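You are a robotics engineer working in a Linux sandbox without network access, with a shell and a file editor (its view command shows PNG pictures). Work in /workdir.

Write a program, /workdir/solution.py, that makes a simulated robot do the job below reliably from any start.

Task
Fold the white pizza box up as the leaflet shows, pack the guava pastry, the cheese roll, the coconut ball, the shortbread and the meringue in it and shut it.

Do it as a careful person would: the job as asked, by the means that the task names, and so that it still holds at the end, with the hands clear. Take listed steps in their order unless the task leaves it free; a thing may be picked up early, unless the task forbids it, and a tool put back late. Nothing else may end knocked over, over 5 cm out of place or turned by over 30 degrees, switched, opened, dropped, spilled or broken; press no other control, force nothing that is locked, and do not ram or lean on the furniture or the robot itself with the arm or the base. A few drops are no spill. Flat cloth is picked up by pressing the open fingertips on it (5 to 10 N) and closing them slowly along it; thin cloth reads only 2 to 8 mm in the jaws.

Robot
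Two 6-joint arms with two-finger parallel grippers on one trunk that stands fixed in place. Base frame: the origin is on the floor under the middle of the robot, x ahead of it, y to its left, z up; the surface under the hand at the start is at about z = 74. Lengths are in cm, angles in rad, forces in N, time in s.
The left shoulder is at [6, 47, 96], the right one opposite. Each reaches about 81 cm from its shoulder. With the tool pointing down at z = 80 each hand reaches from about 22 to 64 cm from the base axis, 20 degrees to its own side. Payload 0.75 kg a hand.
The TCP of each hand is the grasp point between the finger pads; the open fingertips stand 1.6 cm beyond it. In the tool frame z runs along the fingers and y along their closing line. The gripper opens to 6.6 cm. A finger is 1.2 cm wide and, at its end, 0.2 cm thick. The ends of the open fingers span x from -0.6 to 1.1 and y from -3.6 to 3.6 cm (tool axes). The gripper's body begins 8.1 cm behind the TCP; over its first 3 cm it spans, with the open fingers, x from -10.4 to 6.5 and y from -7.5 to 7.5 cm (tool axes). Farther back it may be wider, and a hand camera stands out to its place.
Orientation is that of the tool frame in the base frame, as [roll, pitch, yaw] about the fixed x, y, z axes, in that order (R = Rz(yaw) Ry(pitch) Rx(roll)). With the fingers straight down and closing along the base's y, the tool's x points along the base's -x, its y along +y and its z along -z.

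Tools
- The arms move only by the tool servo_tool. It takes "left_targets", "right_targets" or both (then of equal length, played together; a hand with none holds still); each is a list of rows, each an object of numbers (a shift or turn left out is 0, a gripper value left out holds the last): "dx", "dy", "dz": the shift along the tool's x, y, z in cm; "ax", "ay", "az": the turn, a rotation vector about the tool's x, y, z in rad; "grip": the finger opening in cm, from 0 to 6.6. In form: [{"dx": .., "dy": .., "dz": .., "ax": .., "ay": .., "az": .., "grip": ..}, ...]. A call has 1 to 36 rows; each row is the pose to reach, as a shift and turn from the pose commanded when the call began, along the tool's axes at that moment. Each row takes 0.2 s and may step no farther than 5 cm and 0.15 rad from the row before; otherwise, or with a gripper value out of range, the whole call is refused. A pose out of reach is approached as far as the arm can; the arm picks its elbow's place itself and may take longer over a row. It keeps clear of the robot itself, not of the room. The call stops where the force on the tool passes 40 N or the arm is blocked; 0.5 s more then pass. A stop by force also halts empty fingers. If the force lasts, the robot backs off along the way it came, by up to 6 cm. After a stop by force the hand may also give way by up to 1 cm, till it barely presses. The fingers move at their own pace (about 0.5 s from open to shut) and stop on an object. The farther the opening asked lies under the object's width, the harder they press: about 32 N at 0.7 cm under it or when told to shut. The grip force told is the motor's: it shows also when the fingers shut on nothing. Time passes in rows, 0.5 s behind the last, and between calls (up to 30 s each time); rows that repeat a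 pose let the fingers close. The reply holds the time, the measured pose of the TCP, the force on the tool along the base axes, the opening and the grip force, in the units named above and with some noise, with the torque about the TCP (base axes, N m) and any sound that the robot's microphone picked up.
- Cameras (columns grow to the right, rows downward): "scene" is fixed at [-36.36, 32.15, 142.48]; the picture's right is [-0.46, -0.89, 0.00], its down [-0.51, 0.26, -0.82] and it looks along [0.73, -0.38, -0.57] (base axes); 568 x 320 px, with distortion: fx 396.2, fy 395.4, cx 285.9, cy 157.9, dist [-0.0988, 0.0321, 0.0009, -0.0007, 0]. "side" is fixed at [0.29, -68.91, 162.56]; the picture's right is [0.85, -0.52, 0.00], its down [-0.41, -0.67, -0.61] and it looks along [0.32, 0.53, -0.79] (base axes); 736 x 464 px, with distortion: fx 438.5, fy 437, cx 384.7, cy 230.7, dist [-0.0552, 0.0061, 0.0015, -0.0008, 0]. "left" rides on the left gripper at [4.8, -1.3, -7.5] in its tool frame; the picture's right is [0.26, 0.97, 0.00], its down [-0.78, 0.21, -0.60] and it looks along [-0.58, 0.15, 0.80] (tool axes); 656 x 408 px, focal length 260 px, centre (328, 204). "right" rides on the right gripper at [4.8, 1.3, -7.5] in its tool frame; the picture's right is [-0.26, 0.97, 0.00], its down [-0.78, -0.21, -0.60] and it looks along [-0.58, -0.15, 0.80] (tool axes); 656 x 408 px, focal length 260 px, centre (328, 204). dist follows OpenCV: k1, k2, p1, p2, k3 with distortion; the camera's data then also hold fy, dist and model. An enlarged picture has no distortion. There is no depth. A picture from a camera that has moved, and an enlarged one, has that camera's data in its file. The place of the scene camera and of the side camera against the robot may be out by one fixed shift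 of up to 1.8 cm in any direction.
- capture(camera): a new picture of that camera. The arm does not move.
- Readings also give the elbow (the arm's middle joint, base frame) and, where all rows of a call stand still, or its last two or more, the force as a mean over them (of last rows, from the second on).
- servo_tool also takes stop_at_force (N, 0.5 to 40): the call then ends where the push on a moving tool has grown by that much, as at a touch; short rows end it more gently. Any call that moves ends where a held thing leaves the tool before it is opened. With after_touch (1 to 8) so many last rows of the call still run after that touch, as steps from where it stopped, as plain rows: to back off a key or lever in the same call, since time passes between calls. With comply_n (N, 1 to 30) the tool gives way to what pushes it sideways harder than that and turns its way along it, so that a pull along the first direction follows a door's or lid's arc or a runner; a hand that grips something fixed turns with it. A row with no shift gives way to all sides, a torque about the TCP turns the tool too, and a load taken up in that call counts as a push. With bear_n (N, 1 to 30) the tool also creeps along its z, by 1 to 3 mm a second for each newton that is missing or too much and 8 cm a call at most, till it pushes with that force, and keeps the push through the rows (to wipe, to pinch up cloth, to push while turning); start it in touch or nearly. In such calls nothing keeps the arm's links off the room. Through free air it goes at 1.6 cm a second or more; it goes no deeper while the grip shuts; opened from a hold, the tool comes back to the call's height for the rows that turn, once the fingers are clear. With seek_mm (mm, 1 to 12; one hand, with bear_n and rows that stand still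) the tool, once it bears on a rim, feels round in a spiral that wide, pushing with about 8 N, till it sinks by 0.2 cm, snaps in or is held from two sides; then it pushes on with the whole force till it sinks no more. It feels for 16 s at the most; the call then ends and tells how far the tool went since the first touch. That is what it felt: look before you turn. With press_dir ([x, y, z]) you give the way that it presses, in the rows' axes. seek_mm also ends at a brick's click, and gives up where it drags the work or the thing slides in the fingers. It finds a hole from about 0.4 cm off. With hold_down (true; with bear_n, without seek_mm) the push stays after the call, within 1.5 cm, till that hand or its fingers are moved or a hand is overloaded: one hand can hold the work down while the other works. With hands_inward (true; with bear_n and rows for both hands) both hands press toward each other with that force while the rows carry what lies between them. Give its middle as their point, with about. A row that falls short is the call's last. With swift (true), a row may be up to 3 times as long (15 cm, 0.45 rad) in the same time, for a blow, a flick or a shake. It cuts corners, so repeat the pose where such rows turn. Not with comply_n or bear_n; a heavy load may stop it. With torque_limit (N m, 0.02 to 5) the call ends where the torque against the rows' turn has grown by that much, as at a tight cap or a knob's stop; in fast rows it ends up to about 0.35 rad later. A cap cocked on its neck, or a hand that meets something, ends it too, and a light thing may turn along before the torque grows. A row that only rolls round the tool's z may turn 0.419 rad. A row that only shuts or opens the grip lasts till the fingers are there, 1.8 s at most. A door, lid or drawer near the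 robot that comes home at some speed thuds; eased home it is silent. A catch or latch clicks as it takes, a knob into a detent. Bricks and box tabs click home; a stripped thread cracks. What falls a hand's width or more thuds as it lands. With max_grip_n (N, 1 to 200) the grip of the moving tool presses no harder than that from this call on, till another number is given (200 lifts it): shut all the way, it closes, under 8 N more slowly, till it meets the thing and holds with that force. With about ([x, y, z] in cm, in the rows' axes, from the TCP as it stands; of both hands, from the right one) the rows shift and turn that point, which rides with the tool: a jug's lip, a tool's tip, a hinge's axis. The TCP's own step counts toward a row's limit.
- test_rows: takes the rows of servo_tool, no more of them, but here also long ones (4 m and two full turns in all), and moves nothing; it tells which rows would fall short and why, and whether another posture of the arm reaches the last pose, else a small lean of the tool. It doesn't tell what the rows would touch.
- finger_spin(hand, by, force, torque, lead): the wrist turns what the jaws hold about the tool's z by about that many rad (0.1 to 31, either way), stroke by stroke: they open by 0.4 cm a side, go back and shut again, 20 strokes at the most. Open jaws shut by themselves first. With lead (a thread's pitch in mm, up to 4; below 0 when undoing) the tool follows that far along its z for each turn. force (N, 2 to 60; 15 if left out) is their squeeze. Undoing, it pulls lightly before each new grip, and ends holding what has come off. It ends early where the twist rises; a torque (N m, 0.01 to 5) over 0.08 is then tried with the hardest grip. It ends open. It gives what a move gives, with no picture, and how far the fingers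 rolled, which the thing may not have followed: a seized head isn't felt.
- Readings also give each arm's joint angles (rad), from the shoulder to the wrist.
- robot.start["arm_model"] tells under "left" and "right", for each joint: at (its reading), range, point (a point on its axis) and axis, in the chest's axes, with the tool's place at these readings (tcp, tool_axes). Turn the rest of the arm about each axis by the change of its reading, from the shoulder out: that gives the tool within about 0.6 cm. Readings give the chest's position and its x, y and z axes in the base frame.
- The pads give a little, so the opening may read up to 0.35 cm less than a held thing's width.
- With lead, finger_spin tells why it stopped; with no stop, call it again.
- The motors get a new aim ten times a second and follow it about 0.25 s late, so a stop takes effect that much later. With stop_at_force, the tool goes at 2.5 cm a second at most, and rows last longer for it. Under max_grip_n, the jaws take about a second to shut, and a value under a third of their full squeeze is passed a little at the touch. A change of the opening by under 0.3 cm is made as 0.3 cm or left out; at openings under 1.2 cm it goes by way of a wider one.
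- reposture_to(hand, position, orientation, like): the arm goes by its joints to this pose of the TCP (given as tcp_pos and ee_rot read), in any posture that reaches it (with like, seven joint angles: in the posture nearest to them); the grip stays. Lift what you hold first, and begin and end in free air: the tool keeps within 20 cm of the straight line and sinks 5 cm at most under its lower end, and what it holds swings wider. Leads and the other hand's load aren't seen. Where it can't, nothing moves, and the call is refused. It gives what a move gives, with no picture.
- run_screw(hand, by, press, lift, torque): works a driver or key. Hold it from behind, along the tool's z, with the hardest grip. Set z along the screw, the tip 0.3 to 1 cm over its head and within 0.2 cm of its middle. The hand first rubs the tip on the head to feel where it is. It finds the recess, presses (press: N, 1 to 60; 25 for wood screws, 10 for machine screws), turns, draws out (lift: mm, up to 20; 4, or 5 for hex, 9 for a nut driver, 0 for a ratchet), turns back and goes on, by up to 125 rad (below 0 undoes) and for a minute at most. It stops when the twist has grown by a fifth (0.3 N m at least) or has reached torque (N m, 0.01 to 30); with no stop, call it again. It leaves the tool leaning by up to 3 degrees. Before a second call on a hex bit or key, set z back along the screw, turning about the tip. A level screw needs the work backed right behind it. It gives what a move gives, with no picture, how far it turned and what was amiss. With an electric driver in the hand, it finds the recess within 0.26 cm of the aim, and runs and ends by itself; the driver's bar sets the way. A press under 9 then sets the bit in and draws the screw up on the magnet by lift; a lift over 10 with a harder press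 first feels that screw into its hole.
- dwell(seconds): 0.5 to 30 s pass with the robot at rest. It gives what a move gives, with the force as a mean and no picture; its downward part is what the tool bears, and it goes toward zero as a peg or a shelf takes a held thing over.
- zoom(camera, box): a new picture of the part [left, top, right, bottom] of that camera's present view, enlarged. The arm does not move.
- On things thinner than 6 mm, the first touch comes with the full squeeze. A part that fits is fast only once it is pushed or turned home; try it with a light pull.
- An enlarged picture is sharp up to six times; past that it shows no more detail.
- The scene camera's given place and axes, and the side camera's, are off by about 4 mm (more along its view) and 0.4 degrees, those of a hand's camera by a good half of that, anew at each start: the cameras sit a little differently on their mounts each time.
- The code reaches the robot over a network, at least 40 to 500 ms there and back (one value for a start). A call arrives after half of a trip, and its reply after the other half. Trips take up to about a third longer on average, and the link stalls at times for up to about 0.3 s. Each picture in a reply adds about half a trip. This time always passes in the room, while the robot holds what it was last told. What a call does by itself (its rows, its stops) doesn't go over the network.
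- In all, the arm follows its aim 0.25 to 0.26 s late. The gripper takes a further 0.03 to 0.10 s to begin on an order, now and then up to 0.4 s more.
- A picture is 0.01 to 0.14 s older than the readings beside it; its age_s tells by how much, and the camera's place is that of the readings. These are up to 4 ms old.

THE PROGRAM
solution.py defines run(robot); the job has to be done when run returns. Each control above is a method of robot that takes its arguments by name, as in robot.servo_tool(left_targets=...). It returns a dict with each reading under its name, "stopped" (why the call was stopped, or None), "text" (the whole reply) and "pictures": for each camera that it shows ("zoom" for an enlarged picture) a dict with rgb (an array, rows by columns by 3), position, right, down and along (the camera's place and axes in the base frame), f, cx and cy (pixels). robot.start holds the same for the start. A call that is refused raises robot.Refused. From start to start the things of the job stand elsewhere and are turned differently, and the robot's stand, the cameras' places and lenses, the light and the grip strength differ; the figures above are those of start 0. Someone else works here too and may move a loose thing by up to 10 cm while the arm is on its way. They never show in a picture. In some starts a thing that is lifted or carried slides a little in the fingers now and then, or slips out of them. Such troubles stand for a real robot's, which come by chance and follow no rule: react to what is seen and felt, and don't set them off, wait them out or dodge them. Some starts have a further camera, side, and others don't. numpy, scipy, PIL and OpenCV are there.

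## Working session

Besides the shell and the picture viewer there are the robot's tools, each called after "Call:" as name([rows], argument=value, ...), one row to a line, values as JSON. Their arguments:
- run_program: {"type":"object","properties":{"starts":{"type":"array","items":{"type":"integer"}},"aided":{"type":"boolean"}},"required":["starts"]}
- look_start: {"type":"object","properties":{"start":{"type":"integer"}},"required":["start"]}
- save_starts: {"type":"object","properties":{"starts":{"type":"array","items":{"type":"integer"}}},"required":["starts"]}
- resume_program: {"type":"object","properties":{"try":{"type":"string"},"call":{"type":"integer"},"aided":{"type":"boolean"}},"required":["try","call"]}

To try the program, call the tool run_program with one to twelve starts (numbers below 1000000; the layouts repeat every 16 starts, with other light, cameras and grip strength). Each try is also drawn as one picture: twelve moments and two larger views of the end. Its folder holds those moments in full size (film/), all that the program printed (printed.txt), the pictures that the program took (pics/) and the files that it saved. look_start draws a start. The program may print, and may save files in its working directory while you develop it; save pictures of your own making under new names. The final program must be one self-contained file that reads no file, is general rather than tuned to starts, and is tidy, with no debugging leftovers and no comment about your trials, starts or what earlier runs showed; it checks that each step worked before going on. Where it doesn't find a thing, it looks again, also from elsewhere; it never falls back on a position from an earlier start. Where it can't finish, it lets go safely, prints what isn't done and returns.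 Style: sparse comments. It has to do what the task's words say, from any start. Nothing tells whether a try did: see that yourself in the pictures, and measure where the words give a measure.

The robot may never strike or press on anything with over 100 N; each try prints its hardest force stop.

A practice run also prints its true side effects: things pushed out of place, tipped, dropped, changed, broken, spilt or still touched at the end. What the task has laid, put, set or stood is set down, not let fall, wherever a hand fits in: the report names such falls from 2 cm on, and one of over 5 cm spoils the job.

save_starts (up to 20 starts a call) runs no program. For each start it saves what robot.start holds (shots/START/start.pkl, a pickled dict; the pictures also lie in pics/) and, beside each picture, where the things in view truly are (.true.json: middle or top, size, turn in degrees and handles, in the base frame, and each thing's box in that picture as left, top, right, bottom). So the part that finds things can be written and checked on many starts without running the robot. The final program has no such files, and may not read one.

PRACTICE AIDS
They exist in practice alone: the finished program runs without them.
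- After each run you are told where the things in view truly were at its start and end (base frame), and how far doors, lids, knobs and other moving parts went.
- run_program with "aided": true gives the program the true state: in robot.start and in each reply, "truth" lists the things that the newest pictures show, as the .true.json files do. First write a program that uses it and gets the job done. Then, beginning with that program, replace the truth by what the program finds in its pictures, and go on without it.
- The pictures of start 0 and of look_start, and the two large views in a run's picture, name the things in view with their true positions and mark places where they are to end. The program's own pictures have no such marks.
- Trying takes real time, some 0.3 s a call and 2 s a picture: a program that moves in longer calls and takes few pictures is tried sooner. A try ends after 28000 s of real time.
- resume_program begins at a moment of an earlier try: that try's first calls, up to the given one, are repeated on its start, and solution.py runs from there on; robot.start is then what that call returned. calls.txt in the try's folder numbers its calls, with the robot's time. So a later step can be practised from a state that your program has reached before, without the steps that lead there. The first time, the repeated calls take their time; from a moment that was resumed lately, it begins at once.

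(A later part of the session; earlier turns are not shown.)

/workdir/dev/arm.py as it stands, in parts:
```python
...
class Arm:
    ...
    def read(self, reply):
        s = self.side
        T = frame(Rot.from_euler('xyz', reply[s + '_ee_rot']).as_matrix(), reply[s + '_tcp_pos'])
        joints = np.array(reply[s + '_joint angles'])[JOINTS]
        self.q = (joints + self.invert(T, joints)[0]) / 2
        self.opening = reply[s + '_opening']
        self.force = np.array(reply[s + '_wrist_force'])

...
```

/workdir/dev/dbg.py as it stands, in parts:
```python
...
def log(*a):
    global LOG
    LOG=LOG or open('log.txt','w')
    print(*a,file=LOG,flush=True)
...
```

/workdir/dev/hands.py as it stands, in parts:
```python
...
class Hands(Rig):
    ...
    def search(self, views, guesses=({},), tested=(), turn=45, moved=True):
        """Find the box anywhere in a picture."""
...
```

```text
truly, at the start (base frame, cm): white pizza box middle [36.8, -26.3, 74.1], turned 155.0 degrees; guava pastry middle [48.9, 27.0, 75.4], turned -139.0 degrees; white pizza box inside top [36.7, -26.5, 74.3], turned 155.0 degrees; cheese roll middle [42.7, 21.3, 75.5], turned -139.0 degrees; coconut ball middle [54.1, 20.0, 75.8], turned -144.0 degrees; shortbread middle [49.2, 12.6, 75.3], turned -144.0 degrees; meringue middle [59.3, 13.1, 75.9], turned -142.0 degrees; white pizza box front wall middle [41.8, -15.4, 74.1], turned to -0.0 degrees (shut 90.0, open 0.0); white pizza box wall top middle [43.0, -12.9, 74.1], turned to -0.0 degrees (shut 90.0, open 0.0); white pizza box inner wall middle [44.1, -10.4, 74.1], turned to -0.0 degrees (shut 90.0, open 0.0); baking sheet middle [50.7, 17.5, 74.4], turned -143.0 degrees; white pizza box right front ear middle [29.6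, -9.6, 74.1], turned to 0.0 degrees (shut 90.0, open 0.0); white pizza box right side middle [24.5, -20.7, 74.1], turned to 0.0 degrees (shut 90.0, open 0.0); white pizza box left front ear middle [54.2, -20.8, 74.1], turned to -0.0 degrees (shut 90.0, open 0.0); white pizza box left side middle [49.1, -32.0, 74.1], turned to 0.0 degrees (shut 90.0, open 0.0); white pizza box back wall middle [31.8, -37.3, 74.1], turned to -0.0 degrees (shut 90.0, open 0.0)
truly, at the end (base frame, cm): white pizza box middle [32.5, -10.0, 74.1], turned -179.0 degrees; guava pastry middle [37.5, -7.4, 75.3], turned -104.0 degrees; white pizza box inside top [32.5, -10.1, 74.3], turned -179.0 degrees; cheese roll middle [26.2, -6.8, 75.4], turned -59.0 degrees; coconut ball middle [25.6, -14.1, 75.7], turned -143.0 degrees; shortbread middle [32.4, -14.0, 75.2], turned -143.0 degrees; meringue middle [32.4, -6.4, 75.8], turned -167.0 degrees; baking sheet middle [50.7, 17.5, 74.4], turned -143.0 degrees; white pizza box wall top middle [32.4, -0.6, 78.9], turned to 93.5 degrees (shut 90.0, open 0.0); white pizza box front wall middle [32.4, -0.3, 76.6], turned to 89.4 degrees (shut 90.0, open 0.0); white pizza box inner wall middle [32.4, -1.0, 76.6], turned to 85.7 degrees (shut 90.0, open 0.0); white pizza box right front ear middle [24.2, -0.7, 76.6], turned to 89.6 degrees (shut 90.0, open 0.0); white pizza box lid flap middle [32.4, -1.4, 76.3], turned to 85.2 degrees (shut 90.0, open 0.0); white pizza box left front ear middle [40.6, -0.5, 76.6], turned to 89.6 degrees (shut 90.0, open 0.0); white pizza box back wall middle [32.7, -19.7, 76.6], turned to 87.5 degrees (shut 90.0, open 0.0); white pizza box right back ear middle [24.2, -19.4, 76.6], turned to 89.4 degrees (shut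 90.0, open 0.0)
truly, parts that move: white pizza box front wall turns from 90 (shut) to 0 (open) degrees: -0 at the start, -0.2 to 92.1 on the way, 89.4 at the end; white pizza box wall top turns from 90 (shut) to 0 (open) degrees: -0 at the start, -0.1 to 148.3 on the way, 93.5 at the end; white pizza box inner wall turns from 90 (shut) to 0 (open) degrees: -0 at the start, -0.7 to 109.5 on the way, 85.7 at the end; white pizza box right front ear turns from 90 (shut) to 0 (open) degrees: 0 at the start, -13.4 to 127.3 on the way, 89.6 at the end; white pizza box right side turns from 90 (shut) to 0 (open) degrees: 0 at the start, 0 to 141 on the way, 89.7 at the end; white pizza box left front ear turns from 90 (shut) to 0 (open) degrees: -0 at the start, -16.7 to 120.8 on the way, 89.6 at the end; white pizza box left side turns from 90 (shut) to 0 (open) degrees: 0 at the start, 0 to 142.2 on the way, 89.7 at the end; white pizza box back wall turns from 90 (shut) to 0 (open) degrees: -0 at the start, -0.4 to 87.5 on the way, 87.5 at the end
rolling the front wall in: the left hand does not see the box

start 77: the program ran to its end; ended at 1210 s after 517 calls; force stops 0; side effects: none; picture: runs/058_start77/film.png
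truly, at the start (base frame, cm): white pizza box middle [28.2, -24.5, 74.1], turned -172.0 degrees; guava pastry middle [46.9, 13.3, 75.4], turned 109.0 degrees; white pizza box inside top [28.3, -24.7, 74.3], turned -172.0 degrees; cheese roll middle [43.9, 21.2, 75.5], turned 109.0 degrees; coconut ball middle [38.5, 11.0, 75.8], turned 104.0 degrees; shortbread middle [33.4, 18.4, 75.3], turned 104.0 degrees; meringue middle [30.1, 8.8, 75.9], turned 106.0 degrees; white pizza box front wall middle [26.5, -12.6, 74.1], turned to -0.0 degrees (shut 90.0, open 0.0); white pizza box wall top middle [26.1, -9.9, 74.1], turned to -0.0 degrees (shut 90.0, open 0.0); white pizza box left front ear middle [39.9, -10.4, 74.1], turned to -0.0 degrees (shut 90.0, open 0.0); white pizza box inner wall middle [25.7, -7.2, 74.1], turned to 0.0 degrees (shut 90.0, open 0.0); white pizza box left side middle [41.7, -22.5, 74.1], turned to 0.0 degrees (shut 90.0, open 0.0); white pizza box right side middle [14.8, -26.5, 74.1], turned to 0.0 degrees (shut 90.0, open 0.0); baking sheet middle [37.4, 15.1, 74.4], turned 105.0 degrees; white pizza box back wall middle [30.0, -36.5, 74.1], turned to -0.0 degrees (shut 90.0, open 0.0); white pizza box left back ear middle [43.4, -34.4, 74.1], turned to 0.0 degrees (shut 90.0, open 0.0)
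truly, at the end (base frame, cm): white pizza box middle [31.7, -10.1, 74.2], turned 178.0 degrees; guava pastry middle [31.5, -13.3, 75.4], turned 103.0 degrees; white pizza box inside top [31.7, -10.3, 74.3], turned 178.0 degrees; cheese roll middle [25.4, -5.9, 75.4], turned 88.0 degrees; coconut ball middle [31.6, -7.1, 75.8], turned 101.0 degrees; shortbread middle [36.6, -6.0, 75.2], turned 111.0 degrees; meringue middle [37.9, -14.4, 75.8], turned 65.0 degrees; baking sheet middle [37.4, 15.1, 74.4], turned 105.0 degrees; white pizza box wall top middle [32.0, -0.8, 78.9], turned to 95.1 degrees (shut 90.0, open 0.0); white pizza box front wall middle [32.0, -0.4, 76.6], turned to 89.4 degrees (shut 90.0, open 0.0); white pizza box inner wall middle [31.9, -1.1, 76.5], turned to 84.0 degrees (shut 90.0, open 0.0); white pizza box lid flap middle [31.9, -1.6, 76.3], turned to 85.2 degrees (shut 90.0, open 0.0); white pizza box left front ear middle [40.2, -1.0, 76.6], turned to 89.6 degrees (shut 90.0, open 0.0); white pizza box back wall middle [31.4, -19.9, 76.6], turned to 87.5 degrees (shut 90.0, open 0.0); white pizza box right back ear middle [22.9, -19.2, 76.6], turned to 89.4 degrees (shut 90.0, open 0.0); white pizza box left back ear middle [39.8, -19.7, 76.6], turned to 89.4 degrees (shut 90.0, open 0.0)
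truly, parts that move: white pizza box front wall turns from 90 (shut) to 0 (open) degrees: -0 at the start, -0.3 to 90.6 on the way, 89.4 at the end; white pizza box wall top turns from 90 (shut) to 0 (open) degrees: -0 at the start, -0 to 153.5 on the way, 95.1 at the end; white pizza box left front ear turns from 90 (shut) to 0 (open) degrees: -0 at the start, -37.9 to 122.6 on the way, 89.6 at the end; white pizza box inner wall turns from 90 (shut) to 0 (open) degrees: 0 at the start, -0.6 to 96.9 on the way, 84 at the end; white pizza box left side turns from 90 (shut) to 0 (open) degrees: 0 at the start, 0 to 146.7 on the way, 89.8 at the end; white pizza box right side turns from 90 (shut) to 0 (open) degrees: 0 at the start, 0 to 144.4 on the way, 89.8 at the end; white pizza box back wall turns from 90 (shut) to 0 (open) degrees: -0 at the start, -0.5 to 87.5 on the way, 87.5 at the end; white pizza box left back ear turns from 90 (shut) to 0 (open) degrees: 0 at the start, -37.9 to 169.4 on the way, 89.4 at the end

start 79: the program ran to its end; ended at 2473 s after 940 calls; force stops 5, the hardest at 46 N; side effects: sweet shortbread is still touched; picture: runs/058_start79/film.png
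truly, at the start (base frame, cm): white pizza box middle [44.9, -23.0, 74.1], turned 173.0 degrees; guava pastry middle [44.2, 19.0, 75.4], turned -54.0 degrees; white pizza box inside top [44.9, -23.2, 74.3], turned 173.0 degrees; cheese roll middle [49.3, 12.3, 75.5], turned -54.0 degrees; coconut ball middle [51.6, 23.6, 75.8], turned -59.0 degrees; shortbread middle [58.6, 18.0, 75.3], turned -60.0 degrees; meringue middle [59.0, 28.1, 75.9], turned -57.0 degrees; baking sheet middle [53.8, 20.0, 74.4], turned -59.0 degrees; white pizza box right front ear middle [33.0, -9.1, 74.1], turned to -0.0 degrees (shut 90.0, open 0.0); white pizza box right side middle [31.4, -21.3, 74.1], turned to 0.0 degrees (shut 90.0, open 0.0); white pizza box front wall middle [46.4, -11.1, 74.1], turned to -0.0 degrees (shut 90.0, open 0.0); white pizza box wall top middle [46.8, -8.3, 74.1], turned to -0.0 degrees (shut 90.0, open 0.0); white pizza box inner wall middle [47.1, -5.7, 74.1], turned to 0.0 degrees (shut 90.0, open 0.0); white pizza box right back ear middle [29.9, -33.2, 74.1], turned to 0.0 degrees (shut 90.0, open 0.0); white pizza box left front ear middle [59.9, -12.6, 74.1], turned to -0.0 degrees (shut 90.0, open 0.0); white pizza box back wall middle [43.3, -35.0, 74.1], turned to -0.0 degrees (shut 90.0, open 0.0)
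truly, at the end (base frame, cm): white pizza box middle [31.3, -16.3, 74.1], turned 180.0 degrees; guava pastry middle [32.0, -18.3, 75.3], turned -75.0 degrees; cheese roll middle [26.1, -10.0, 75.4], turned 1.0 degrees; coconut ball middle [25.2, -16.3, 75.7], turned -54.0 degrees; shortbread middle [36.4, -9.5, 75.2], turned -65.0 degrees; meringue middle [31.0, -12.1, 75.8], turned -57.0 degrees; white pizza box left front ear middle [40.2, -6.6, 77.1], turned to 80.5 degrees (shut 90.0, open 0.0); white pizza box front wall middle [31.3, -4.8, 75.6], turned to 38.0 degrees (shut 90.0, open 0.0); white pizza box inner wall middle [31.3, -4.4, 79.7], turned to 8.4 degrees (shut 90.0, open 0.0); white pizza box wall top middle [31.3, -3.0, 77.4], turned to 75.3 degrees (shut 90.0, open 0.0); white pizza box left side middle [43.0, -16.4, 76.5], turned to 77.1 degrees (shut 90.0, open 0.0); white pizza box right front ear middle [21.4, -6.4, 77.7], turned to 79.1 degrees (shut 90.0, open 0.0); white pizza box left back ear middle [40.3, -25.8, 77.1], turned to 86.7 degrees (shut 90.0, open 0.0); white pizza box right side middle [18.9, -16.3, 76.2], turned to 59.1 degrees (shut 90.0, open 0.0); white pizza box back wall middle [31.2, -28.2, 75.2], turned to 24.6 degrees (shut 90.0, open 0.0); white pizza box right back ear middle [21.2, -25.8, 77.6], turned to 85.4 degrees (shut 90.0, open 0.0)
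truly, parts that move: white pizza box right front ear turns from 90 (shut) to 0 (open) degrees: -0 at the start, -0.4 to 149.4 on the way, 79.1 at the end; white pizza box right side turns from 90 (shut) to 0 (open) degrees: 0 at the start, 0 to 132.6 on the way, 59.1 at the end; white pizza box front wall turns from 90 (shut) to 0 (open) degrees: -0 at the start, -0.2 to 109.7 on the way, 38 at the end; white pizza box wall top turns from 90 (shut) to 0 (open) degrees: -0 at the start, -0 to 151.6 on the way, 75.3 at the end; white pizza box inner wall turns from 90 (shut) to 0 (open) degrees: 0 at the start, -4 to 17.2 on the way, 8.4 at the end; white pizza box right back ear turns from 90 (shut) to 0 (open) degrees: 0 at the start, -0.4 to 154 on the way, 85.4 at the end; white pizza box left front ear turns from 90 (shut) to 0 (open) degrees: -0 at the start, -31.7 to 151.5 on the way, 80.5 at the end; white pizza box back wall turns from 90 (shut) to 0 (open) degrees: -0 at the start, -5.9 to 81.6 on the way, 24.6 at the end
rolling the front wall in: left hand: [ 31.  -16.1  77.8]
rolling the front wall in: the front wall does not click in
creasing the wings and the flap: the wing+ does not stay up
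creasing the wings and the flap: the wing+ does not stay up
```

```bash
cd /workdir; for r in 64 65 67 68 70 72 73 74 75 76 77 79; do echo -n "$r: "; grep -E "^(DONE|TROUBLE)" runs/058_start$r/log.txt | sed -E 's/^DONE.*#([0-9]+) t.*/\1/; s/^TROUBLE.*#([0-9]+) t.*/T\1/' | tr '\n' ' '; tail -1 runs/058_start$r/log.txt; done; cat lg.py | head -30 | cut -c1-200
```

```text
64: 12 71 101 151 225 312 331 419 443 end 18:30:09 1969 cpu 77
65: 12 64 94 144 212 307 326 489 538 end 18:31:13 1962 cpu 82
67: 12 61 91 141 210 310 329 419 T528 T540 T552 end 18:33:05 2109 cpu 87
68: 12 54 78 134 200 282 301 393 417 end 18:26:25 1746 cpu 69
70: 12 56 80 131 366 443 463 569 593 end 18:34:49 2180 cpu 74
72: 12 80 104 150 220 303 322 425 449 end 18:29:35 1863 cpu 71
73: 13 83 125 170 243 337 356 443 468 end 18:32:29 2110 cpu 71
74: 13 68 98 148 222 312 331 414 440 end 18:27:19 1799 cpu 71
75: 12 61 85 136 214 303 322 412 436 end 18:26:09 1696 cpu 68
76: 12 79 109 159 T229 304 401 420 507 531 end 18:30:56 1983 cpu 84
77: 13 70 123 173 287 377 401 491 515 end 18:30:48 1937 cpu 81
79: 12 61 92 147 T207 T347 399 T553 T691 773 799 end 18:57:57 3601 cpu 226
import sys,re
run,a,b=sys.argv[1],int(sys.argv[2]),int(sys.argv[3]); keep=sys.argv[4].split(',') if len(sys.argv)>4 else None; skip=sys.argv[5].split(',') if len(sys.argv)>5 else []
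n=0
for l in open(f'/workdir/runs/{run}/log.txt'):
    m=re.search(r'#(\d+)',l); n=int(m.group(1)) if m else n
    if not a<=n<=b or any(l.strip().startswith(k) for k in skip): continue
    l=l.rstrip()
    if keep: l=re.sub(r' ([a-z]+)([+-]?)=[-0-9!]+',lambda m:m.group(0) if m.group(1) in keep else '',l)
    l=re.sub(r' t\d+ ',' ',l); l=re.sub(r'\) \([^)]*\) e',') e',l) if re.search(r'w-?0\.0',l) else l
    l=l.replace('-0.0','0').replace(' 0.0 0.0)',')').replace(' 0.1 0.0)',')').replace('0.0','0'); l=re.sub(r' +',' ',l)
    print(l[:230])
```

```bash
cd /workdir; python3 lg.py 058_start65 487 540 back,lid,flap,wing | cut -c1-190
```

```text
 spot r #487
 spot r #489
DONE packing the pastries #489 r (-4.0 -17.8 14.2) (-7.8 -23.2 14.2) e(0.2 0.1 0.2) F(1 -0 2) w6.60/0 box(32.2 -9.5 0) wing-=93 lid=6 flap=64 back=22 wing+=94
 ok r #491 n362 s0.93 u1 at(32.1 -9.6 0) off(-0.1 -0.1 0) back=22 flap=66
 ok l #493 n519 s0.81 u1 at(32.4 -9.7 0.2) off(0.2 -0.2 0.2)
anchor (-90, 43, 90) #495 l (0.4 9.0 5.4) (-1.3 9.1 5.4) e(0 -0.1 0.1) F(-2 2 19) w1.66/5 box(32.2 -9.6 0)
behind #496 r (0.4 -35.2 5.1) e(0.8 -0.5 0.1) F(-2 2 4) w00/24 box(32.2 -9.6 0) flap=64 lid=6
over #498 r (-0.1 -3.3 16.8) e(0.2 -0.5 -0.2) F(-4 -5 1) w00/24 box(32.2 -9.6 0 0.2 1.0) lid=28 flap=64 wing+=94 wing-=93
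wings #499 r (-0.1 -2.0 16.0) e(0.2 -0.5 -0.2) F(-5 -5 0) w00/24 box(32.2 -9.6 0) lid=34 flap=64 wing+=94 wing-=93
wings #500 r (-0.1 -0.3 14.5) e(0.2 -0.6 -0.3) F(-4 -6 0) w00/24 box(32.2 -9.6 0) lid=44 flap=64 wing+=94 wing-=93
wings #501 r (-0.1 1.2 12.8) e(0.2 -0.5 -0.3) F(-4 -5 1) w00/24 box(32.2 -9.6 0) lid=54 flap=64 wing+=94 wing-=93
wings #502 r (-0.1 2.4 10.8) e(0.2 -0.5 -0.3) F(-3 -5 2) w00/25 box(32.2 -9.6 0) lid=64 flap=64 wing+=94 wing-=93
tucked #503 l (-0.4 8.4 9.9) e(0.1 0.2 -0.2) F(-4 7 3) w00/2 box(32.3 -10 0) flap=82 lid=68 wing+=94 wing-=93
lowered #504 r (-0.1 3.4 8.1) e(0.2 -0.5 0) F(-6 -8 6) w00/25 box(32.3 -10.5 -1.0) flap=81 lid=80 wing+=94 wing-=93
lowered #505 r (0.5 4.2 8.1) e(0.8 0.1 1.4) F(-6 -11 19) w00/25 box(32.8 -9.9 -1.0) flap=84 lid=77 wing+=94 wing-=93
lowered #506 r (0.5 4.3 8.1) e(0.8 0.1 1.4) F(-6 -10 18) w00/25 box(32.9 -9.8 -1.0) flap=83 lid=77 wing+=94 wing-=93
lowered #507 r (0.5 4.4 8.1) e(0.8 0.2 1.4) F(-6 -11 19) w00/24 box(32.9 -9.8 -1.0) flap=83 lid=77 wing+=94 wing-=93
pressed #510 r (0.4 4.0 5.1) e(0.7 -0.2 0.1) F(5 5 16) w00/24 box(32.9 -9.8 -1.0) lid=92 flap=-12 wing+=94 wing-=93
shut #512 r (-0.7 -0.7 24.5) (-0.6 -6.4 21.3) e(-0.3 0.2 -0.5) F(0 1 -4) w6.60/0 box(32.8 -9.8 -1.0) flap=13 lid=56 wing-=93 wing+=94
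 ok r #515 n279 s0.78 u1 at(32.6 -10 -1.0) off(-0.2 -0.2 0) back=65 lid=41!54 flap=72!13 wing+=87!94 wing-=87!93
seen #515 r (-6.5 3.4 26.5) (-6.3 -3.2 26.6) e(-0.1 -0.1 -0.4) F(-3 -7 -3) w6.60/0 box(32.8 -9.8 -1.0) flap=13 wing-=93 lid=54 wing+=94
 NO l #517 n361 s0.66 u1 at(33.1 -10.2 -1.1) off(0.3 -0.4 -0.1) back=63 lid=44!54 flap=35!13 wing+=95 wing-=87!93
 NO l #517 n361 s0.66 u1 at(33.1 -10.2 -1.1) off(0.3 -0.4 -0.1) back=63 lid=44!54 flap=36!13 wing+=95 wing-=87!93
 NO l #517 n31 s0.20 u1 at(17.1 -64.4 -5.3) off(-15.7 -54.6 -4.3) lid=41!54 flap=72!13 wing+=87 wing-=87!93
anchor (-90, 43, 90) #519 l (-0.1 8.9 5.4) (-0.7 8.9 5.4) e(0.1 -0.2 0.1) F(-1 0 17) w0.60/0 box(32.8 -9.8 -1.0) flap=13 wing-=93
behind #520 r (0.8 -21.5 5.4) (0.8 -22.9 3.2) e(0.8 -0.4 0) F(-3 -1 4) w2.59/0 box(32.8 -9.8 -1.0) back=53 lid=54
over #521 r (0.2 -7.3 9.4) (0.2 -10.5 3.7) e(0.2 -0.5 -0.2) F(-1 -4 -6) w6.55/0 box(32.8 -9.3 -1.0) back=71 lid=56
wings #522 r (0.2 -6.8 9.2) (0.2 -10.4 3.7) e(0.2 -0.4 -0.1) F(-1 -3 -5) w6.55/0 box(32.8 -9.3 -1.0) back=73 lid=58
wings #523 r (0.2 -6.1 9.0) (0.3 -10.3 4.0) e(0.2 -0.3 0.1) F(-1 -3 -1) w6.55/0 box(32.8 -9.3 -1.0) back=77 lid=59
wings #524 r (0.3 -5.4 8.6) (0.3 -10.2 4.1) e(0.3 -0.2 0.3) F(-1 -2 1) w6.58/0 box(32.8 -9.3 -1.0) back=81 lid=61
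wings #525 r (0.2 -5.0 7.7) (0.2 -10.1 4.1) e(0.2 -0.1 0.2) F(-0 -2 -1) w6.29/0 box(32.8 -9.3 -1.0) back=84 lid=67 flap=13
tucked #526 l (-0.5 8.2 10) e(0 0.1 -0.2) F(-3 6 2) w00/7 box(32.8 -8.6 -1.0) flap=13 back=82 lid=63
lowered #527 r (0.3 -4.4 6.8) (0.3 -9.9 4.3) e(0.3 0 0.5) F(-4 -5 7) w6.02/1 box(32.8 -8.6 -1.0) back=85 lid=73
lowered #528 r (0.3 -4.2 6.4) (0.3 -9.9 4.5) e(0.3 0.1 0.6) F(-4 -5 9) w6.02/1 box(32.8 -8.5 -1.0) back=86 flap=-17 lid=77
lowered #529 r (0.3 -4.2 6.3) (0.3 -9.9 4.4) e(0.3 0.1 0.5) F(-4 -4 9) w6.02/1 box(32.8 -8.5 -1.0) back=86 flap=-23 lid=78
lowered #530 r (0.3 -4.3 6.2) (0.3 -10 4.3) e(0.3 0 0.5) F(-2 -4 9) w6.02/0 box(32.8 -8.6 -1.0) back=86 flap=-23 lid=78
pressed #533 r (0.1 -4.6 5.0) (0.1 -10.2 3.9) e(0.1 -0.3 0) F(-3 -4 16) w5.74/1 box(32.8 -8.6 -1.0) back=87 flap=-7 lid=92
shut #535 r (-0.4 -11.8 23.2) (-0.4 -18.2 21.7) e(-0.4 0.1 -0.1) F(-1 1 -4) w6.60/0 box(32.7 -8.4 -1.0) flap=-7 lid=56 wing-=91 wing+=91
 ok r #538 n180 s0.77 u2 at(32.5 -10.6 -0.9) off(-0.2 -2.2 0.1) back=93 lid=106!56 flap=9!-7 wing+=87!91 wing-=89
seen #538 r (-6.2 3.8 26.5) (-6.2 -2.8 26.6) e(-0.3 -0.1 -0.4) F(-4 -7 -2) w6.60/0 box(32.7 -8.4 -1.0) flap=-7 wing-=91 lid=56 wing+=91
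DONE shutting the lid #538 r (-6.2 3.8 26.5) (-6.2 -2.8 26.6) e(-0.3 -0.1 -0.4) F(-4 -7 -2) w6.60/0 box(32.7 -8.4 -1.0) flap=-7 wing-=91 lid=56 wing+=91
LEFT []
end 18:31:13 1962 cpu 82
```

```bash
cd /workdir; python3 lg.py 058_start67 417 475 back,lid,flap,wing | cut -c1-190
```

```text
 ok r #417 n323 s0.96 u1 at(32.2 -11.1 0.7) off(0.2 -0.6 -0.3)
 spot r #417 sho* (32.3 -8.7 0) m03 e(0.2 0) | gua* (31.9 -14.7 15) m04 e(0.1 0.1) | che* (25.5 -7.2 90) m0.13 e(0.2 0.1) | mer* (38.7 -8.8 0) m08 e(0.2 0)
 ok r #419 n276 s0.91 u0 at(32.3 -11.1 0.1) off(0.3 -0.6 -0.9)
 spot r #419 sho* (32.3 -8.7 0) m05 e(0.1 -0.1) | coc* (25.9 -15.1 0) m07 e(-0.1 0) | gua* (31.8 -14.7 15) m06 e(-0.1 0) | mer* (38.6 -8.8 0) m08 e(0 -0.1)
DONE packing the pastries #419 r (-1.7 -5.2 18.6) (4.3 -2.6 18.6) e(0 -0.2 -0.2) F(-5 -5 -2) w6.59/0 box(32.0 -10.5 1.0) back=26
 ok r #421 n332 s0.96 u1 at(32.3 -11.0 0) off(0.3 -0.5 -1.0) back=26 flap=67
 ok l #423 n547 s0.77 u2 at(32.3 -11.0 0.4) off(0.3 -0.5 -0.6)
anchor (-90, 43, 90) #425 l (0.2 9.1 5.4) (-0.8 9.1 5.4) e(0.2 0 0) F(1 -1 19) w0.96/4 box(32.0 -10.5 1.0)
behind #426 r (0.3 -35.1 5.2) e(0.5 -0.2 0.3) F(-3 2 4) w00/25 box(32.0 -10.5 1.0) flap=65
over #428 r (0.3 -3.4 16.7) e(0.3 -0.4 -0.4) F(-6 -5 0) w00/25 box(32.0 -10.5 1.0) lid=29 flap=65 wing+=94 wing-=93
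wings #429 r (0.4 -2.1 16.0) e(0.4 -0.4 -0.2) F(-3 -6 1) w00/25 box(32.0 -10.5 1.0) lid=35 flap=65 wing+=94 wing-=93
wings #430 r (0.4 -0.3 14.5) e(0.4 -0.4 -0.2) F(-3 -5 1) w00/25 box(32.0 -10.5 1.0) lid=45 flap=65 wing+=94 wing-=93
wings #431 r (0.4 1.1 12.8) e(0.4 -0.4 -0.2) F(-4 -5 1) w00/25 box(32.0 -10.5 1.0) lid=54 flap=65 wing+=94 wing-=93
wings #432 r (0.4 2.3 10.8) e(0.4 -0.3 -0.3) F(-3 -5 3) w00/25 box(32.0 -10.5 1.0) lid=64 flap=65 wing+=94 wing-=93
tucked #433 l (-0.3 8.5 9.9) e(0.2 0.3 -0.2) F(-5 8 2) w00/25 box(32.0 -10.8 1.0) flap=82 lid=67 wing+=94 wing-=93
lowered #434 r (0.4 3.5 8.2) e(0.3 -0.3 0.1) F(-6 -9 10) w00/25 box(32.1 -11.2 0) flap=84 lid=77 wing+=94 wing-=93
lowered #435 r (1.1 4.3 8.2) e(1.0 0.3 1.5) F(-6 -10 20) w00/26 box(32.8 -10.4 1.0) flap=82 lid=77 wing+=94 wing-=93
lowered #436 r (0.8 4.0 6.9) e(0.7 0 0.2) F(-0 1 3) w00/25 box(32.8 -10.6 1.0) flap=62 lid=84 wing+=94 wing-=93
pressed #439 r (0.7 4.0 5.2) e(0.7 -0.1 0.2) F(1 1 16) w00/25 box(32.8 -10.6 1.0) lid=91 flap=-9 wing+=94 wing-=93
shut #441 r (0.2 -1.3 24.9) (0.1 -7.0 21.7) e(0.1 -0.2 -0.2) F(0 0 -4) w6.59/0 box(32.7 -10.6 1.0) flap=15 lid=55 wing-=93 wing+=94
 ok r #444 n411 s0.89 u2 at(33.1 -11.3 -0.3) off(0.3 -0.7 -1.3) back=60 lid=47!55 flap=16 wing+=89!94 wing-=87!93
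seen #444 r (-6.9 3.4 26.6) (-6.8 -3.2 26.6) e(0 -0.1 -0.4) F(-4 -7 -2) w6.59/0 box(32.8 -10.6 1.0) flap=15 wing-=93 lid=55 wing+=94
 ok l #446 n335 s0.75 u1 at(33.0 -11.2 0.2) off(0.2 -0.6 -0.8) lid=48!55 flap=36!15 wing+=95 wing-=96!93
anchor (-90, 43, 90) #448 l (0.3 8.9 5.4) (-1.5 8.9 5.4) e(-0.1 -0.2 0) F(-2 -0 17) w1.76/2 box(32.8 -10.6 1.0) flap=15 wing-=93
behind #449 r (0.8 -21.4 5.2) (0.8 -22.9 3.1) e(0.9 0 0.1) F(-4 -0 3) w2.59/0 box(32.8 -10.6 1.0) back=53 lid=55
over #450 r (0.4 -7.1 9.1) (0.4 -10.8 3.7) e(0.4 -0.7 -0.2) F(-1 -3 -6) w6.56/1 box(32.8 -10.6 1.0) back=76 lid=58
wings #451 r (0.4 -6.7 9.0) (0.4 -10.7 3.8) e(0.4 -0.6 -0.1) F(-0 -2 -6) w6.56/1 box(32.8 -10.6 1.0) back=78 lid=58
wings #452 r (0.5 -6.1 8.6) (0.4 -10.6 3.8) e(0.4 -0.4 0) F(0 -2 -5) w6.53/0 box(32.8 -10.6 1.0) back=81 lid=61
wings #453 r (0.5 -5.6 8.2) (0.4 -10.6 3.9) e(0.4 -0.4 0.1) F(0 -1 -3) w6.53/0 box(32.8 -10.6 1.0) back=83 lid=64 flap=15
wings #454 r (0.4 -5.4 7.6) (0.4 -10.5 4.1) e(0.4 -0.4 0.2) F(1 -1 -4) w6.24/0 box(32.8 -10.6 1.0) back=84 lid=68 flap=15
tucked #455 l (-0.4 8.5 10) e(0.1 0.4 -0.2) F(-4 8 2) w00/20 box(32.8 -10.6 1.0) flap=15 back=84 lid=68
lowered #456 r (0.9 -5.0 6.5) (0.7 -10.7 4.0) e(0.8 -0.6 0.2) F(-2 -5 7) w6.24/0 box(33.1 -11.0 0) flap=-8 back=86 lid=79
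lowered #457 r (0.8 -4.9 5.9) (0.7 -10.6 4.1) e(0.7 -0.5 0.2) F(-2 -4 6) w5.95/1 box(33.1 -11.1 1.0) flap=-24 back=87 lid=84
pressed #460 r (0.5 -4.8 5.0) (0.3 -10.7 3.9) e(0.4 -0.5 0) F(-5 -6 21) w5.95/0 box(33.1 -11.1 1.0) back=88 lid=91 flap=-8 wing+=92
shut #462 r (-0.1 -12.1 23.2) (-0.2 -18.5 21.8) e(-0.2 0 -0.1) F(-1 0 -3) w6.59/0 box(33.0 -10.9 1.0) flap=-4 lid=56 wing+=92 wing-=91
 ok r #465 n511 s0.88 u2 at(33.2 -11.5 -0.4) off(0.2 -0.6 -1.4) back=52 lid=55 flap=8!-4 wing+=-1!92 wing-=90
seen #465 r (-6.1 3.3 26.5) (-6.1 -3.3 26.7) e(0.1 -0.3 -0.4) F(-3 -7 -2) w6.59/0 box(33.0 -10.9 1.0) flap=-4 wing-=91 lid=56 wing+=92
 ok l #467 n314 s0.80 u0 at(33.2 -11.6 -0.1) off(0.2 -0.7 -1.1) flap=8!-4
anchor (-90, 43, 90) #469 l (0.6 9.2 5.4) (-1.5 9.2 5.4) e(0.1) F(-1 1 19) w2.18/3 box(33.0 -10.9 1.0) flap=-4 wing-=91
behind #470 r (0.3 -22.0 4.8) (0.3 -23.5 2.7) e(0.3 -0.3 0.2) F(-2 -0 3) w2.53/0 box(33.0 -10.9 1.0) back=53 lid=56
over #471 r (0.3 -6.6 9.0) (0.3 -10.5 3.8) e(0.3 -0.5 -0.1) F(-1 -2 -6) w6.46/0 box(33.0 -10.9 1.0 0.2 1.0) back=80 lid=58
wings #472 r (0.4 -6.3 8.7) (0.3 -10.4 3.8) e(0.4 -0.5 -0.1) F(-0 -3 -6) w6.46/0 box(33.0 -10.9 1.0) back=81 lid=58
wings #473 r (0.4 -5.8 8.4) (0.3 -10.4 3.8) e(0.4 -0.4 0) F(-0 -3 -6) w6.46/0 box(33.0 -10.9 1.0) back=83 lid=60
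wings #474 r (0.3 -5.4 8.0) (0.3 -10.3 3.9) e(0.4 -0.4 0) F(0 -2 -4) w6.46/0 box(33.0 -10.9 1.0) back=84 lid=64 flap=-4
wings #475 r (0.3 -5.0 7.6) (0.3 -10.3 4.0) e(0.3 -0.3 0.1) F(0 -2 -4) w6.43/1 box(33.0 -10.9 1.0) back=85 lid=69 flap=-4
```

```bash
cd /workdir; cat > ld.py <<'EOF'
import sys,re,glob
for run in sys.argv[1:]:
  for d in sorted(glob.glob(f'/workdir/runs/{run}*')):
    out=[];st={};on=False;y0=None
    try: L=open(d+'/log.txt').read().split('\n')
    except: continue
    for l in L:
        if l.startswith('DONE packing') or (l.startswith('begin') and 'esume' in d): on=True
        if l.startswith(' '): continue
        st.update(re.findall(r' (back|lid|flap)=(-?\d+)',l))
        m=re.search(r'box\(([-\d.]+) ([-\d.]+)',l)
        if on and m and l.startswith(('behind','tucked','lowered','pressed','seen')):
            if l.startswith('behind'): y0=float(m[2]); out.append('\n    ' if out else '')
            e=re.search(r' e\(([-\d.]+) ([-\d.]+) ([-\d.]+)\)',l)
            out.append(f"{l[:2]}:{st.get('lid')}/{st.get('flap')}"+(f"y{float(m[2])-y0:+.1f}" if y0 is not None and l[:2] in('tu','lo') else '')+(f"z{e[3]}" if l[:2]=='lo' else ''))
    if out: print(d[-11:],*out[:24])
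EOF
python3 ld.py 052 058
```

```text
052_start49  be:None/82 se:17/82 
     be:17/82 se:19/82 
     be:19/82 se:20/82 
     be:20/82 se:20/82
052_start50  be:None/74 tu:64/86y-0.1 lo:76/90y-0.3z0.1 lo:77/90y+0.5z1.5 lo:86/91y-0.5z0.1 pr:95/85 se:94/85
052_start51  be:None/69 se:18/69 
     be:18/69 se:20/69 
     be:20/69 tu:61/95y+0.0 lo:73/96y+0.0z0.8 lo:79/96y-0.1z0.8 lo:80/96y-0.7z0.6 pr:88/92 se:88/92 
     be:87/92 tu:83/92y-0.1 lo:80/87y-0.4z0.6 lo:84/66y-0.2z0.7 pr:89/36 se:55/54
052_start52  be:None/72 tu:64/90y+0.0 lo:79/91y-0.2z-0.1 lo:77/93y+0.5z1.3 lo:85/91y-0.4z0.4 pr:94/86 se:94/86
052_start53  be:3/71 tu:64/83y-0.1 lo:77/86y-0.2z0.1 lo:77/85y+0.4z1.4 lo:77/92y+0.5z1.4 lo:86/90y-0.7z0.3 pr:94/86 se:94/86
052_start55  be:None/84 tu:62/96y+0.0 lo:73/94y+0.0z0.8 lo:80/96y+0.2z0.6 pr:90/90 se:52/84 
     be:52/84 se:52/84 
     be:52/84 se:52/84 
     be:52/84 se:52/84 
     be:52/84 se:52/84 
     be:52/84 se:52/84 
     be:52/84
052_start57  be:None/71 tu:64/88y-0.1 lo:79/90y-0.4z-0.2 lo:77/93y+0.2z1.2 lo:86/90y-0.4z0.1 pr:94/86 se:94/85
052_start61  be:10/84 tu:65/87y-0.2 lo:78/96y-0.2z-0.4 lo:84/94y-0.2z-0.3 pr:92/88 se:90/89
052_start62  be:3/76 tu:61/88y-0.1 lo:75/94y-0.1z0.6 lo:77/93y+0.2z1.4 lo:84/91y-0.3z0.9 lo:84/91y-0.8z1.0 pr:91/88 se:91/88
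058_start64  be:None/77 tu:64/100y-0.3 lo:78/105y-0.4z0.3 lo:85/91y-0.4z0.3 pr:93/87 se:93/87
058_start65  be:6/64 tu:68/82y-0.4 lo:80/81y-0.9z-0.0 lo:77/84y-0.3z1.4 lo:77/83y-0.2z1.4 lo:77/83y-0.2z1.4 pr:92/-12 se:54/13 
     be:54/13 tu:63/13y+1.2 lo:73/13y+1.2z0.5 lo:77/-17y+1.3z0.6 lo:78/-23y+1.3z0.5 lo:78/-23y+1.2z0.5 pr:92/-7 se:56/-7
058_start67  be:None/65 tu:67/82y-0.3 lo:77/84y-0.7z0.1 lo:77/82y+0.1z1.5 lo:84/62y-0.1z0.2 pr:91/-9 se:55/15 
     be:55/15 tu:68/15y+0.0 lo:79/-8y-0.4z0.2 lo:84/-24y-0.5z0.2 pr:91/-8 se:56/-4 
     be:56/-4 tu:69/-4y+0.1 lo:78/-25y+0.1z0.2 lo:84/-34y+0.1z0.2 pr:92/-12 se:57/-7 
     be:57/-7
058_start68  be:None/74 tu:63/92y+0.0 lo:78/99y-0.1z0.1 lo:85/91y-0.3z0.3 pr:94/86 se:94/86
058_start70  be:None/72 tu:64/90y-0.1 lo:80/93y-0.2z-0.2 lo:86/91y-0.3z-0.1 pr:94/86 se:94/86
058_start72  be:None/71 tu:64/90y-0.1 lo:81/91y-0.5z-0.3 lo:86/91y-0.5z-0.3 pr:94/86 se:94/85
058_start73  be:10/71 tu:64/89y-0.1 lo:78/91y-0.4z-0.1 lo:77/93y+0.2z1.2 lo:86/90y-0.7z0.1 pr:94/86 se:94/86
058_start74  be:None/73 tu:67/82y-1.3 lo:77/87y-1.7z0.2 lo:77/86y-0.8z1.6 lo:77/91y-0.7z1.6 lo:87/90y-2.2z0.0 pr:94/86 se:94/85
058_start75  be:None/69 tu:64/92y-0.1 lo:81/91y-0.3z-0.4 lo:87/90y-0.3z-0.4 pr:93/87 se:94/86
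058_start76  be:None/74 tu:62/96y-0.1 lo:76/99y-0.1z0.4 lo:84/92y-0.2z0.5 pr:95/85 se:94/85
058_start77  be:None/72 tu:62/103y+0.3 lo:77/106y+0.1z0.4 lo:85/91y+0.0z0.5 pr:94/86 se:94/85
```

```bash
cd /workdir; cat exp/t12.py | cut -c1-220; sed -n 1,145p dev/sim.py | grep -n "def \|class " ; cat > fl.py <<'EOF'
import sys,re,glob
for run in sys.argv[1:]:
  for d in sorted(glob.glob(f'/workdir/runs/{run}*')):
    out=[];st={};on=False
    for l in open(d+'/log.txt'):
        if l.startswith('DONE rolling'): on=True
        if l.startswith('DONE creasing'): on=False
        if l.startswith(' '):
            m=re.search(r' flap=(\d+)',l)
            if on and m and l.strip().startswith('ok') and out and out[-1][0]!='v': out.append('v'+m[1])
            continue
        f0=st.get('flap'); st.update(re.findall(r' (flap)=(-?\d+)',l))
        if on and st.get('flap')!=f0 and l.startswith(('sweep','up','tilt')): out.append((l.split('#')[0].strip()+':' if l[0]!='u' else '>')+st['flap'])
    print(d[-11:],*out[-12:])
EOF
python3 fl.py 052 058
```

```text
import sys; sys.path[:0]=['/workdir/dev']
import dbg,sim,time
from tracing import *
from lid import *
def make(muc=.45,box=(37,-16,0),wing=78,flap=66,bear=63,back=0,lid=0,peaks={},**kw):
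    s,g=sim.local(traced(Shutter),muc=muc,box=box,rest={'side+':89,'side-':89,'fear+':90,'fear-':90,'bear+':bear,'bear-':bear,'top':88,'inner':92,'front':90,'wing+':wing,'wing-':wing,'flap':flap,'back':back,'lid':lid},
        peaks={'side+':147,'side-':147,'top':147,'inner':147,'fear+':128,'fear-':128,**peaks},lock=('front','top','inner'),**kw)
    g.shot=lambda side:None; g.search=lambda *a:True; g.best_fit=g.glance=g.see
    dbg.tfolds0=getattr(dbg,'tfolds0',dbg.tfolds); dbg.tfolds=lambda t:{k:v for k,v in dbg.tfolds0(t).items() if k not in('front','top','inner','fear+','fear-')}
    return s,g
if __name__=='__main__':
    s,g=make(**eval(f'dict({sys.argv[1]})'))
    g.park('left'); exec(sys.argv[2]); print(s.touch,s.d.time)
5:def fmt(v): return ' '.join(f'{x:.6g}' for x in np.ravel(v))
6:def quat(R): q=Rot.from_matrix(R).as_quat(); return fmt(np.r_[q[3],q[:3]])
8:class Refused(Exception): pass
9:class Sim:
11:    def __init__(s,start=11,box=(39.5,-35,0),rest={},k=.8,mu=.62,mut=.45,muc=.45,kear=None,klid=None,extra='',soft=.5,peaks={},strength={'inner':1.1},lock=(),load=0):
20:        def geoms(n): return ''.join(f'<geom name="{m if i else n}" type="mesh" mesh="{m}" density="1800" friction="{muc}" contype="1" conaffinity="3"/>' for i,m in enumerate([f'{n}{i}' for i in range(len(PARTS[n]))] if n in PARTS else [n]))
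21:        def panel(n):
29:        def armxml(a):
53:    def put(s,a,q):
55:    def step(s,n,to={}):
71:    def contacts(s,least=.3):
76:    def forces(s,geom):
84:    def folds(s): return dict(zip(s.names,np.degrees(s.d.qpos[s.qa])))
85:    def boxframe(s):
87:    def wrench(s,a):
89:    def reply(s,stopped=None):
100:    def dwell(s,seconds): s.step(int(seconds*1000)); return s.reply()
101:    def servo_tool(s,left_targets=None,right_targets=None,max_grip_n=None,**kw):
120:    def film(s,times,views=((0,0),),name='/workdir/v.png',centre=(0,8,5),scale=11,size=260,cols=6):
129:                def body(n,P,col):
138:def local(cls,**kw):
143:    def look(*a,**k):
052_start48 tilt:55 >29 v29 tilt:114 >59 v60 sweep 4.2 147:150 >83 v84
052_start49 tilt:47 >23 v24 tilt:111 >55 v60 sweep 4.2 147:146 >82 v83
052_start50 tilt:24 v24 tilt:110 >57 v57 sweep 3.6 133:137 >74 v77
052_start51 tilt:9 v9 tilt:32 >31 v38 sweep 3.0 133:131 >69 v71
052_start52 tilt:66 >33 v33 sweep 2.7 133:140 >72 v74
052_start53 tilt:72 >35 v39 sweep 3.0 133:138 >71 v73
052_start55 tilt:60 >30 v29 tilt:111 >56 v59 sweep 4.2 147:151 >84 v85
052_start57 tilt:72 >34 v39 sweep 3.0 133:134 >71 v73
052_start60 tilt:68 >33 v31 sweep 2.7 133:140 >72 v74
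052_start61 tilt:64 >31 v30 sweep 2.6 133:115 >62 v65 sweep 4.2 147:149 >84 v84
052_start62 tilt:72 >34 v33 sweep 2.8 133:141 >75 v78
052_start63 tilt:71 >34 v32 sweep 2.7 133:140 >75 v77
058_start64 tilt:47 >23 v21 tilt:110 >56 v60 sweep 3.6 139:143 >77 v79
058_start65 tilt:68 >32 v32 sweep 2.7 133:123 >64 v68
058_start67 tilt:65 >32 v32 sweep 2.7 133:126 >65 v68
058_start68 tilt:67 >33 v34 sweep 2.8 133:143 >74 v75
058_start70 tilt:69 >33 v31 sweep 2.7 133:140 >72 v74
058_start72 tilt:69 >32 v30 sweep 2.6 133:134 >71 v72
058_start73 tilt:18 v16 tilt:105 >52 v58 sweep 3.6 133:135 >70 v70
058_start74 tilt:72 >34 v33 sweep 2.8 133:141 >73 v76
058_start75 tilt:70 >33 v31 sweep 2.7 133:135 >69 v71
058_start76 tilt:72 >34 v37 sweep 2.9 133:139 >74 v75
058_start77 tilt:69 >33 v32 sweep 2.7 133:136 >72 v74
058_start79 tilt:67 >32 v29 tilt:118 >62 v64
```

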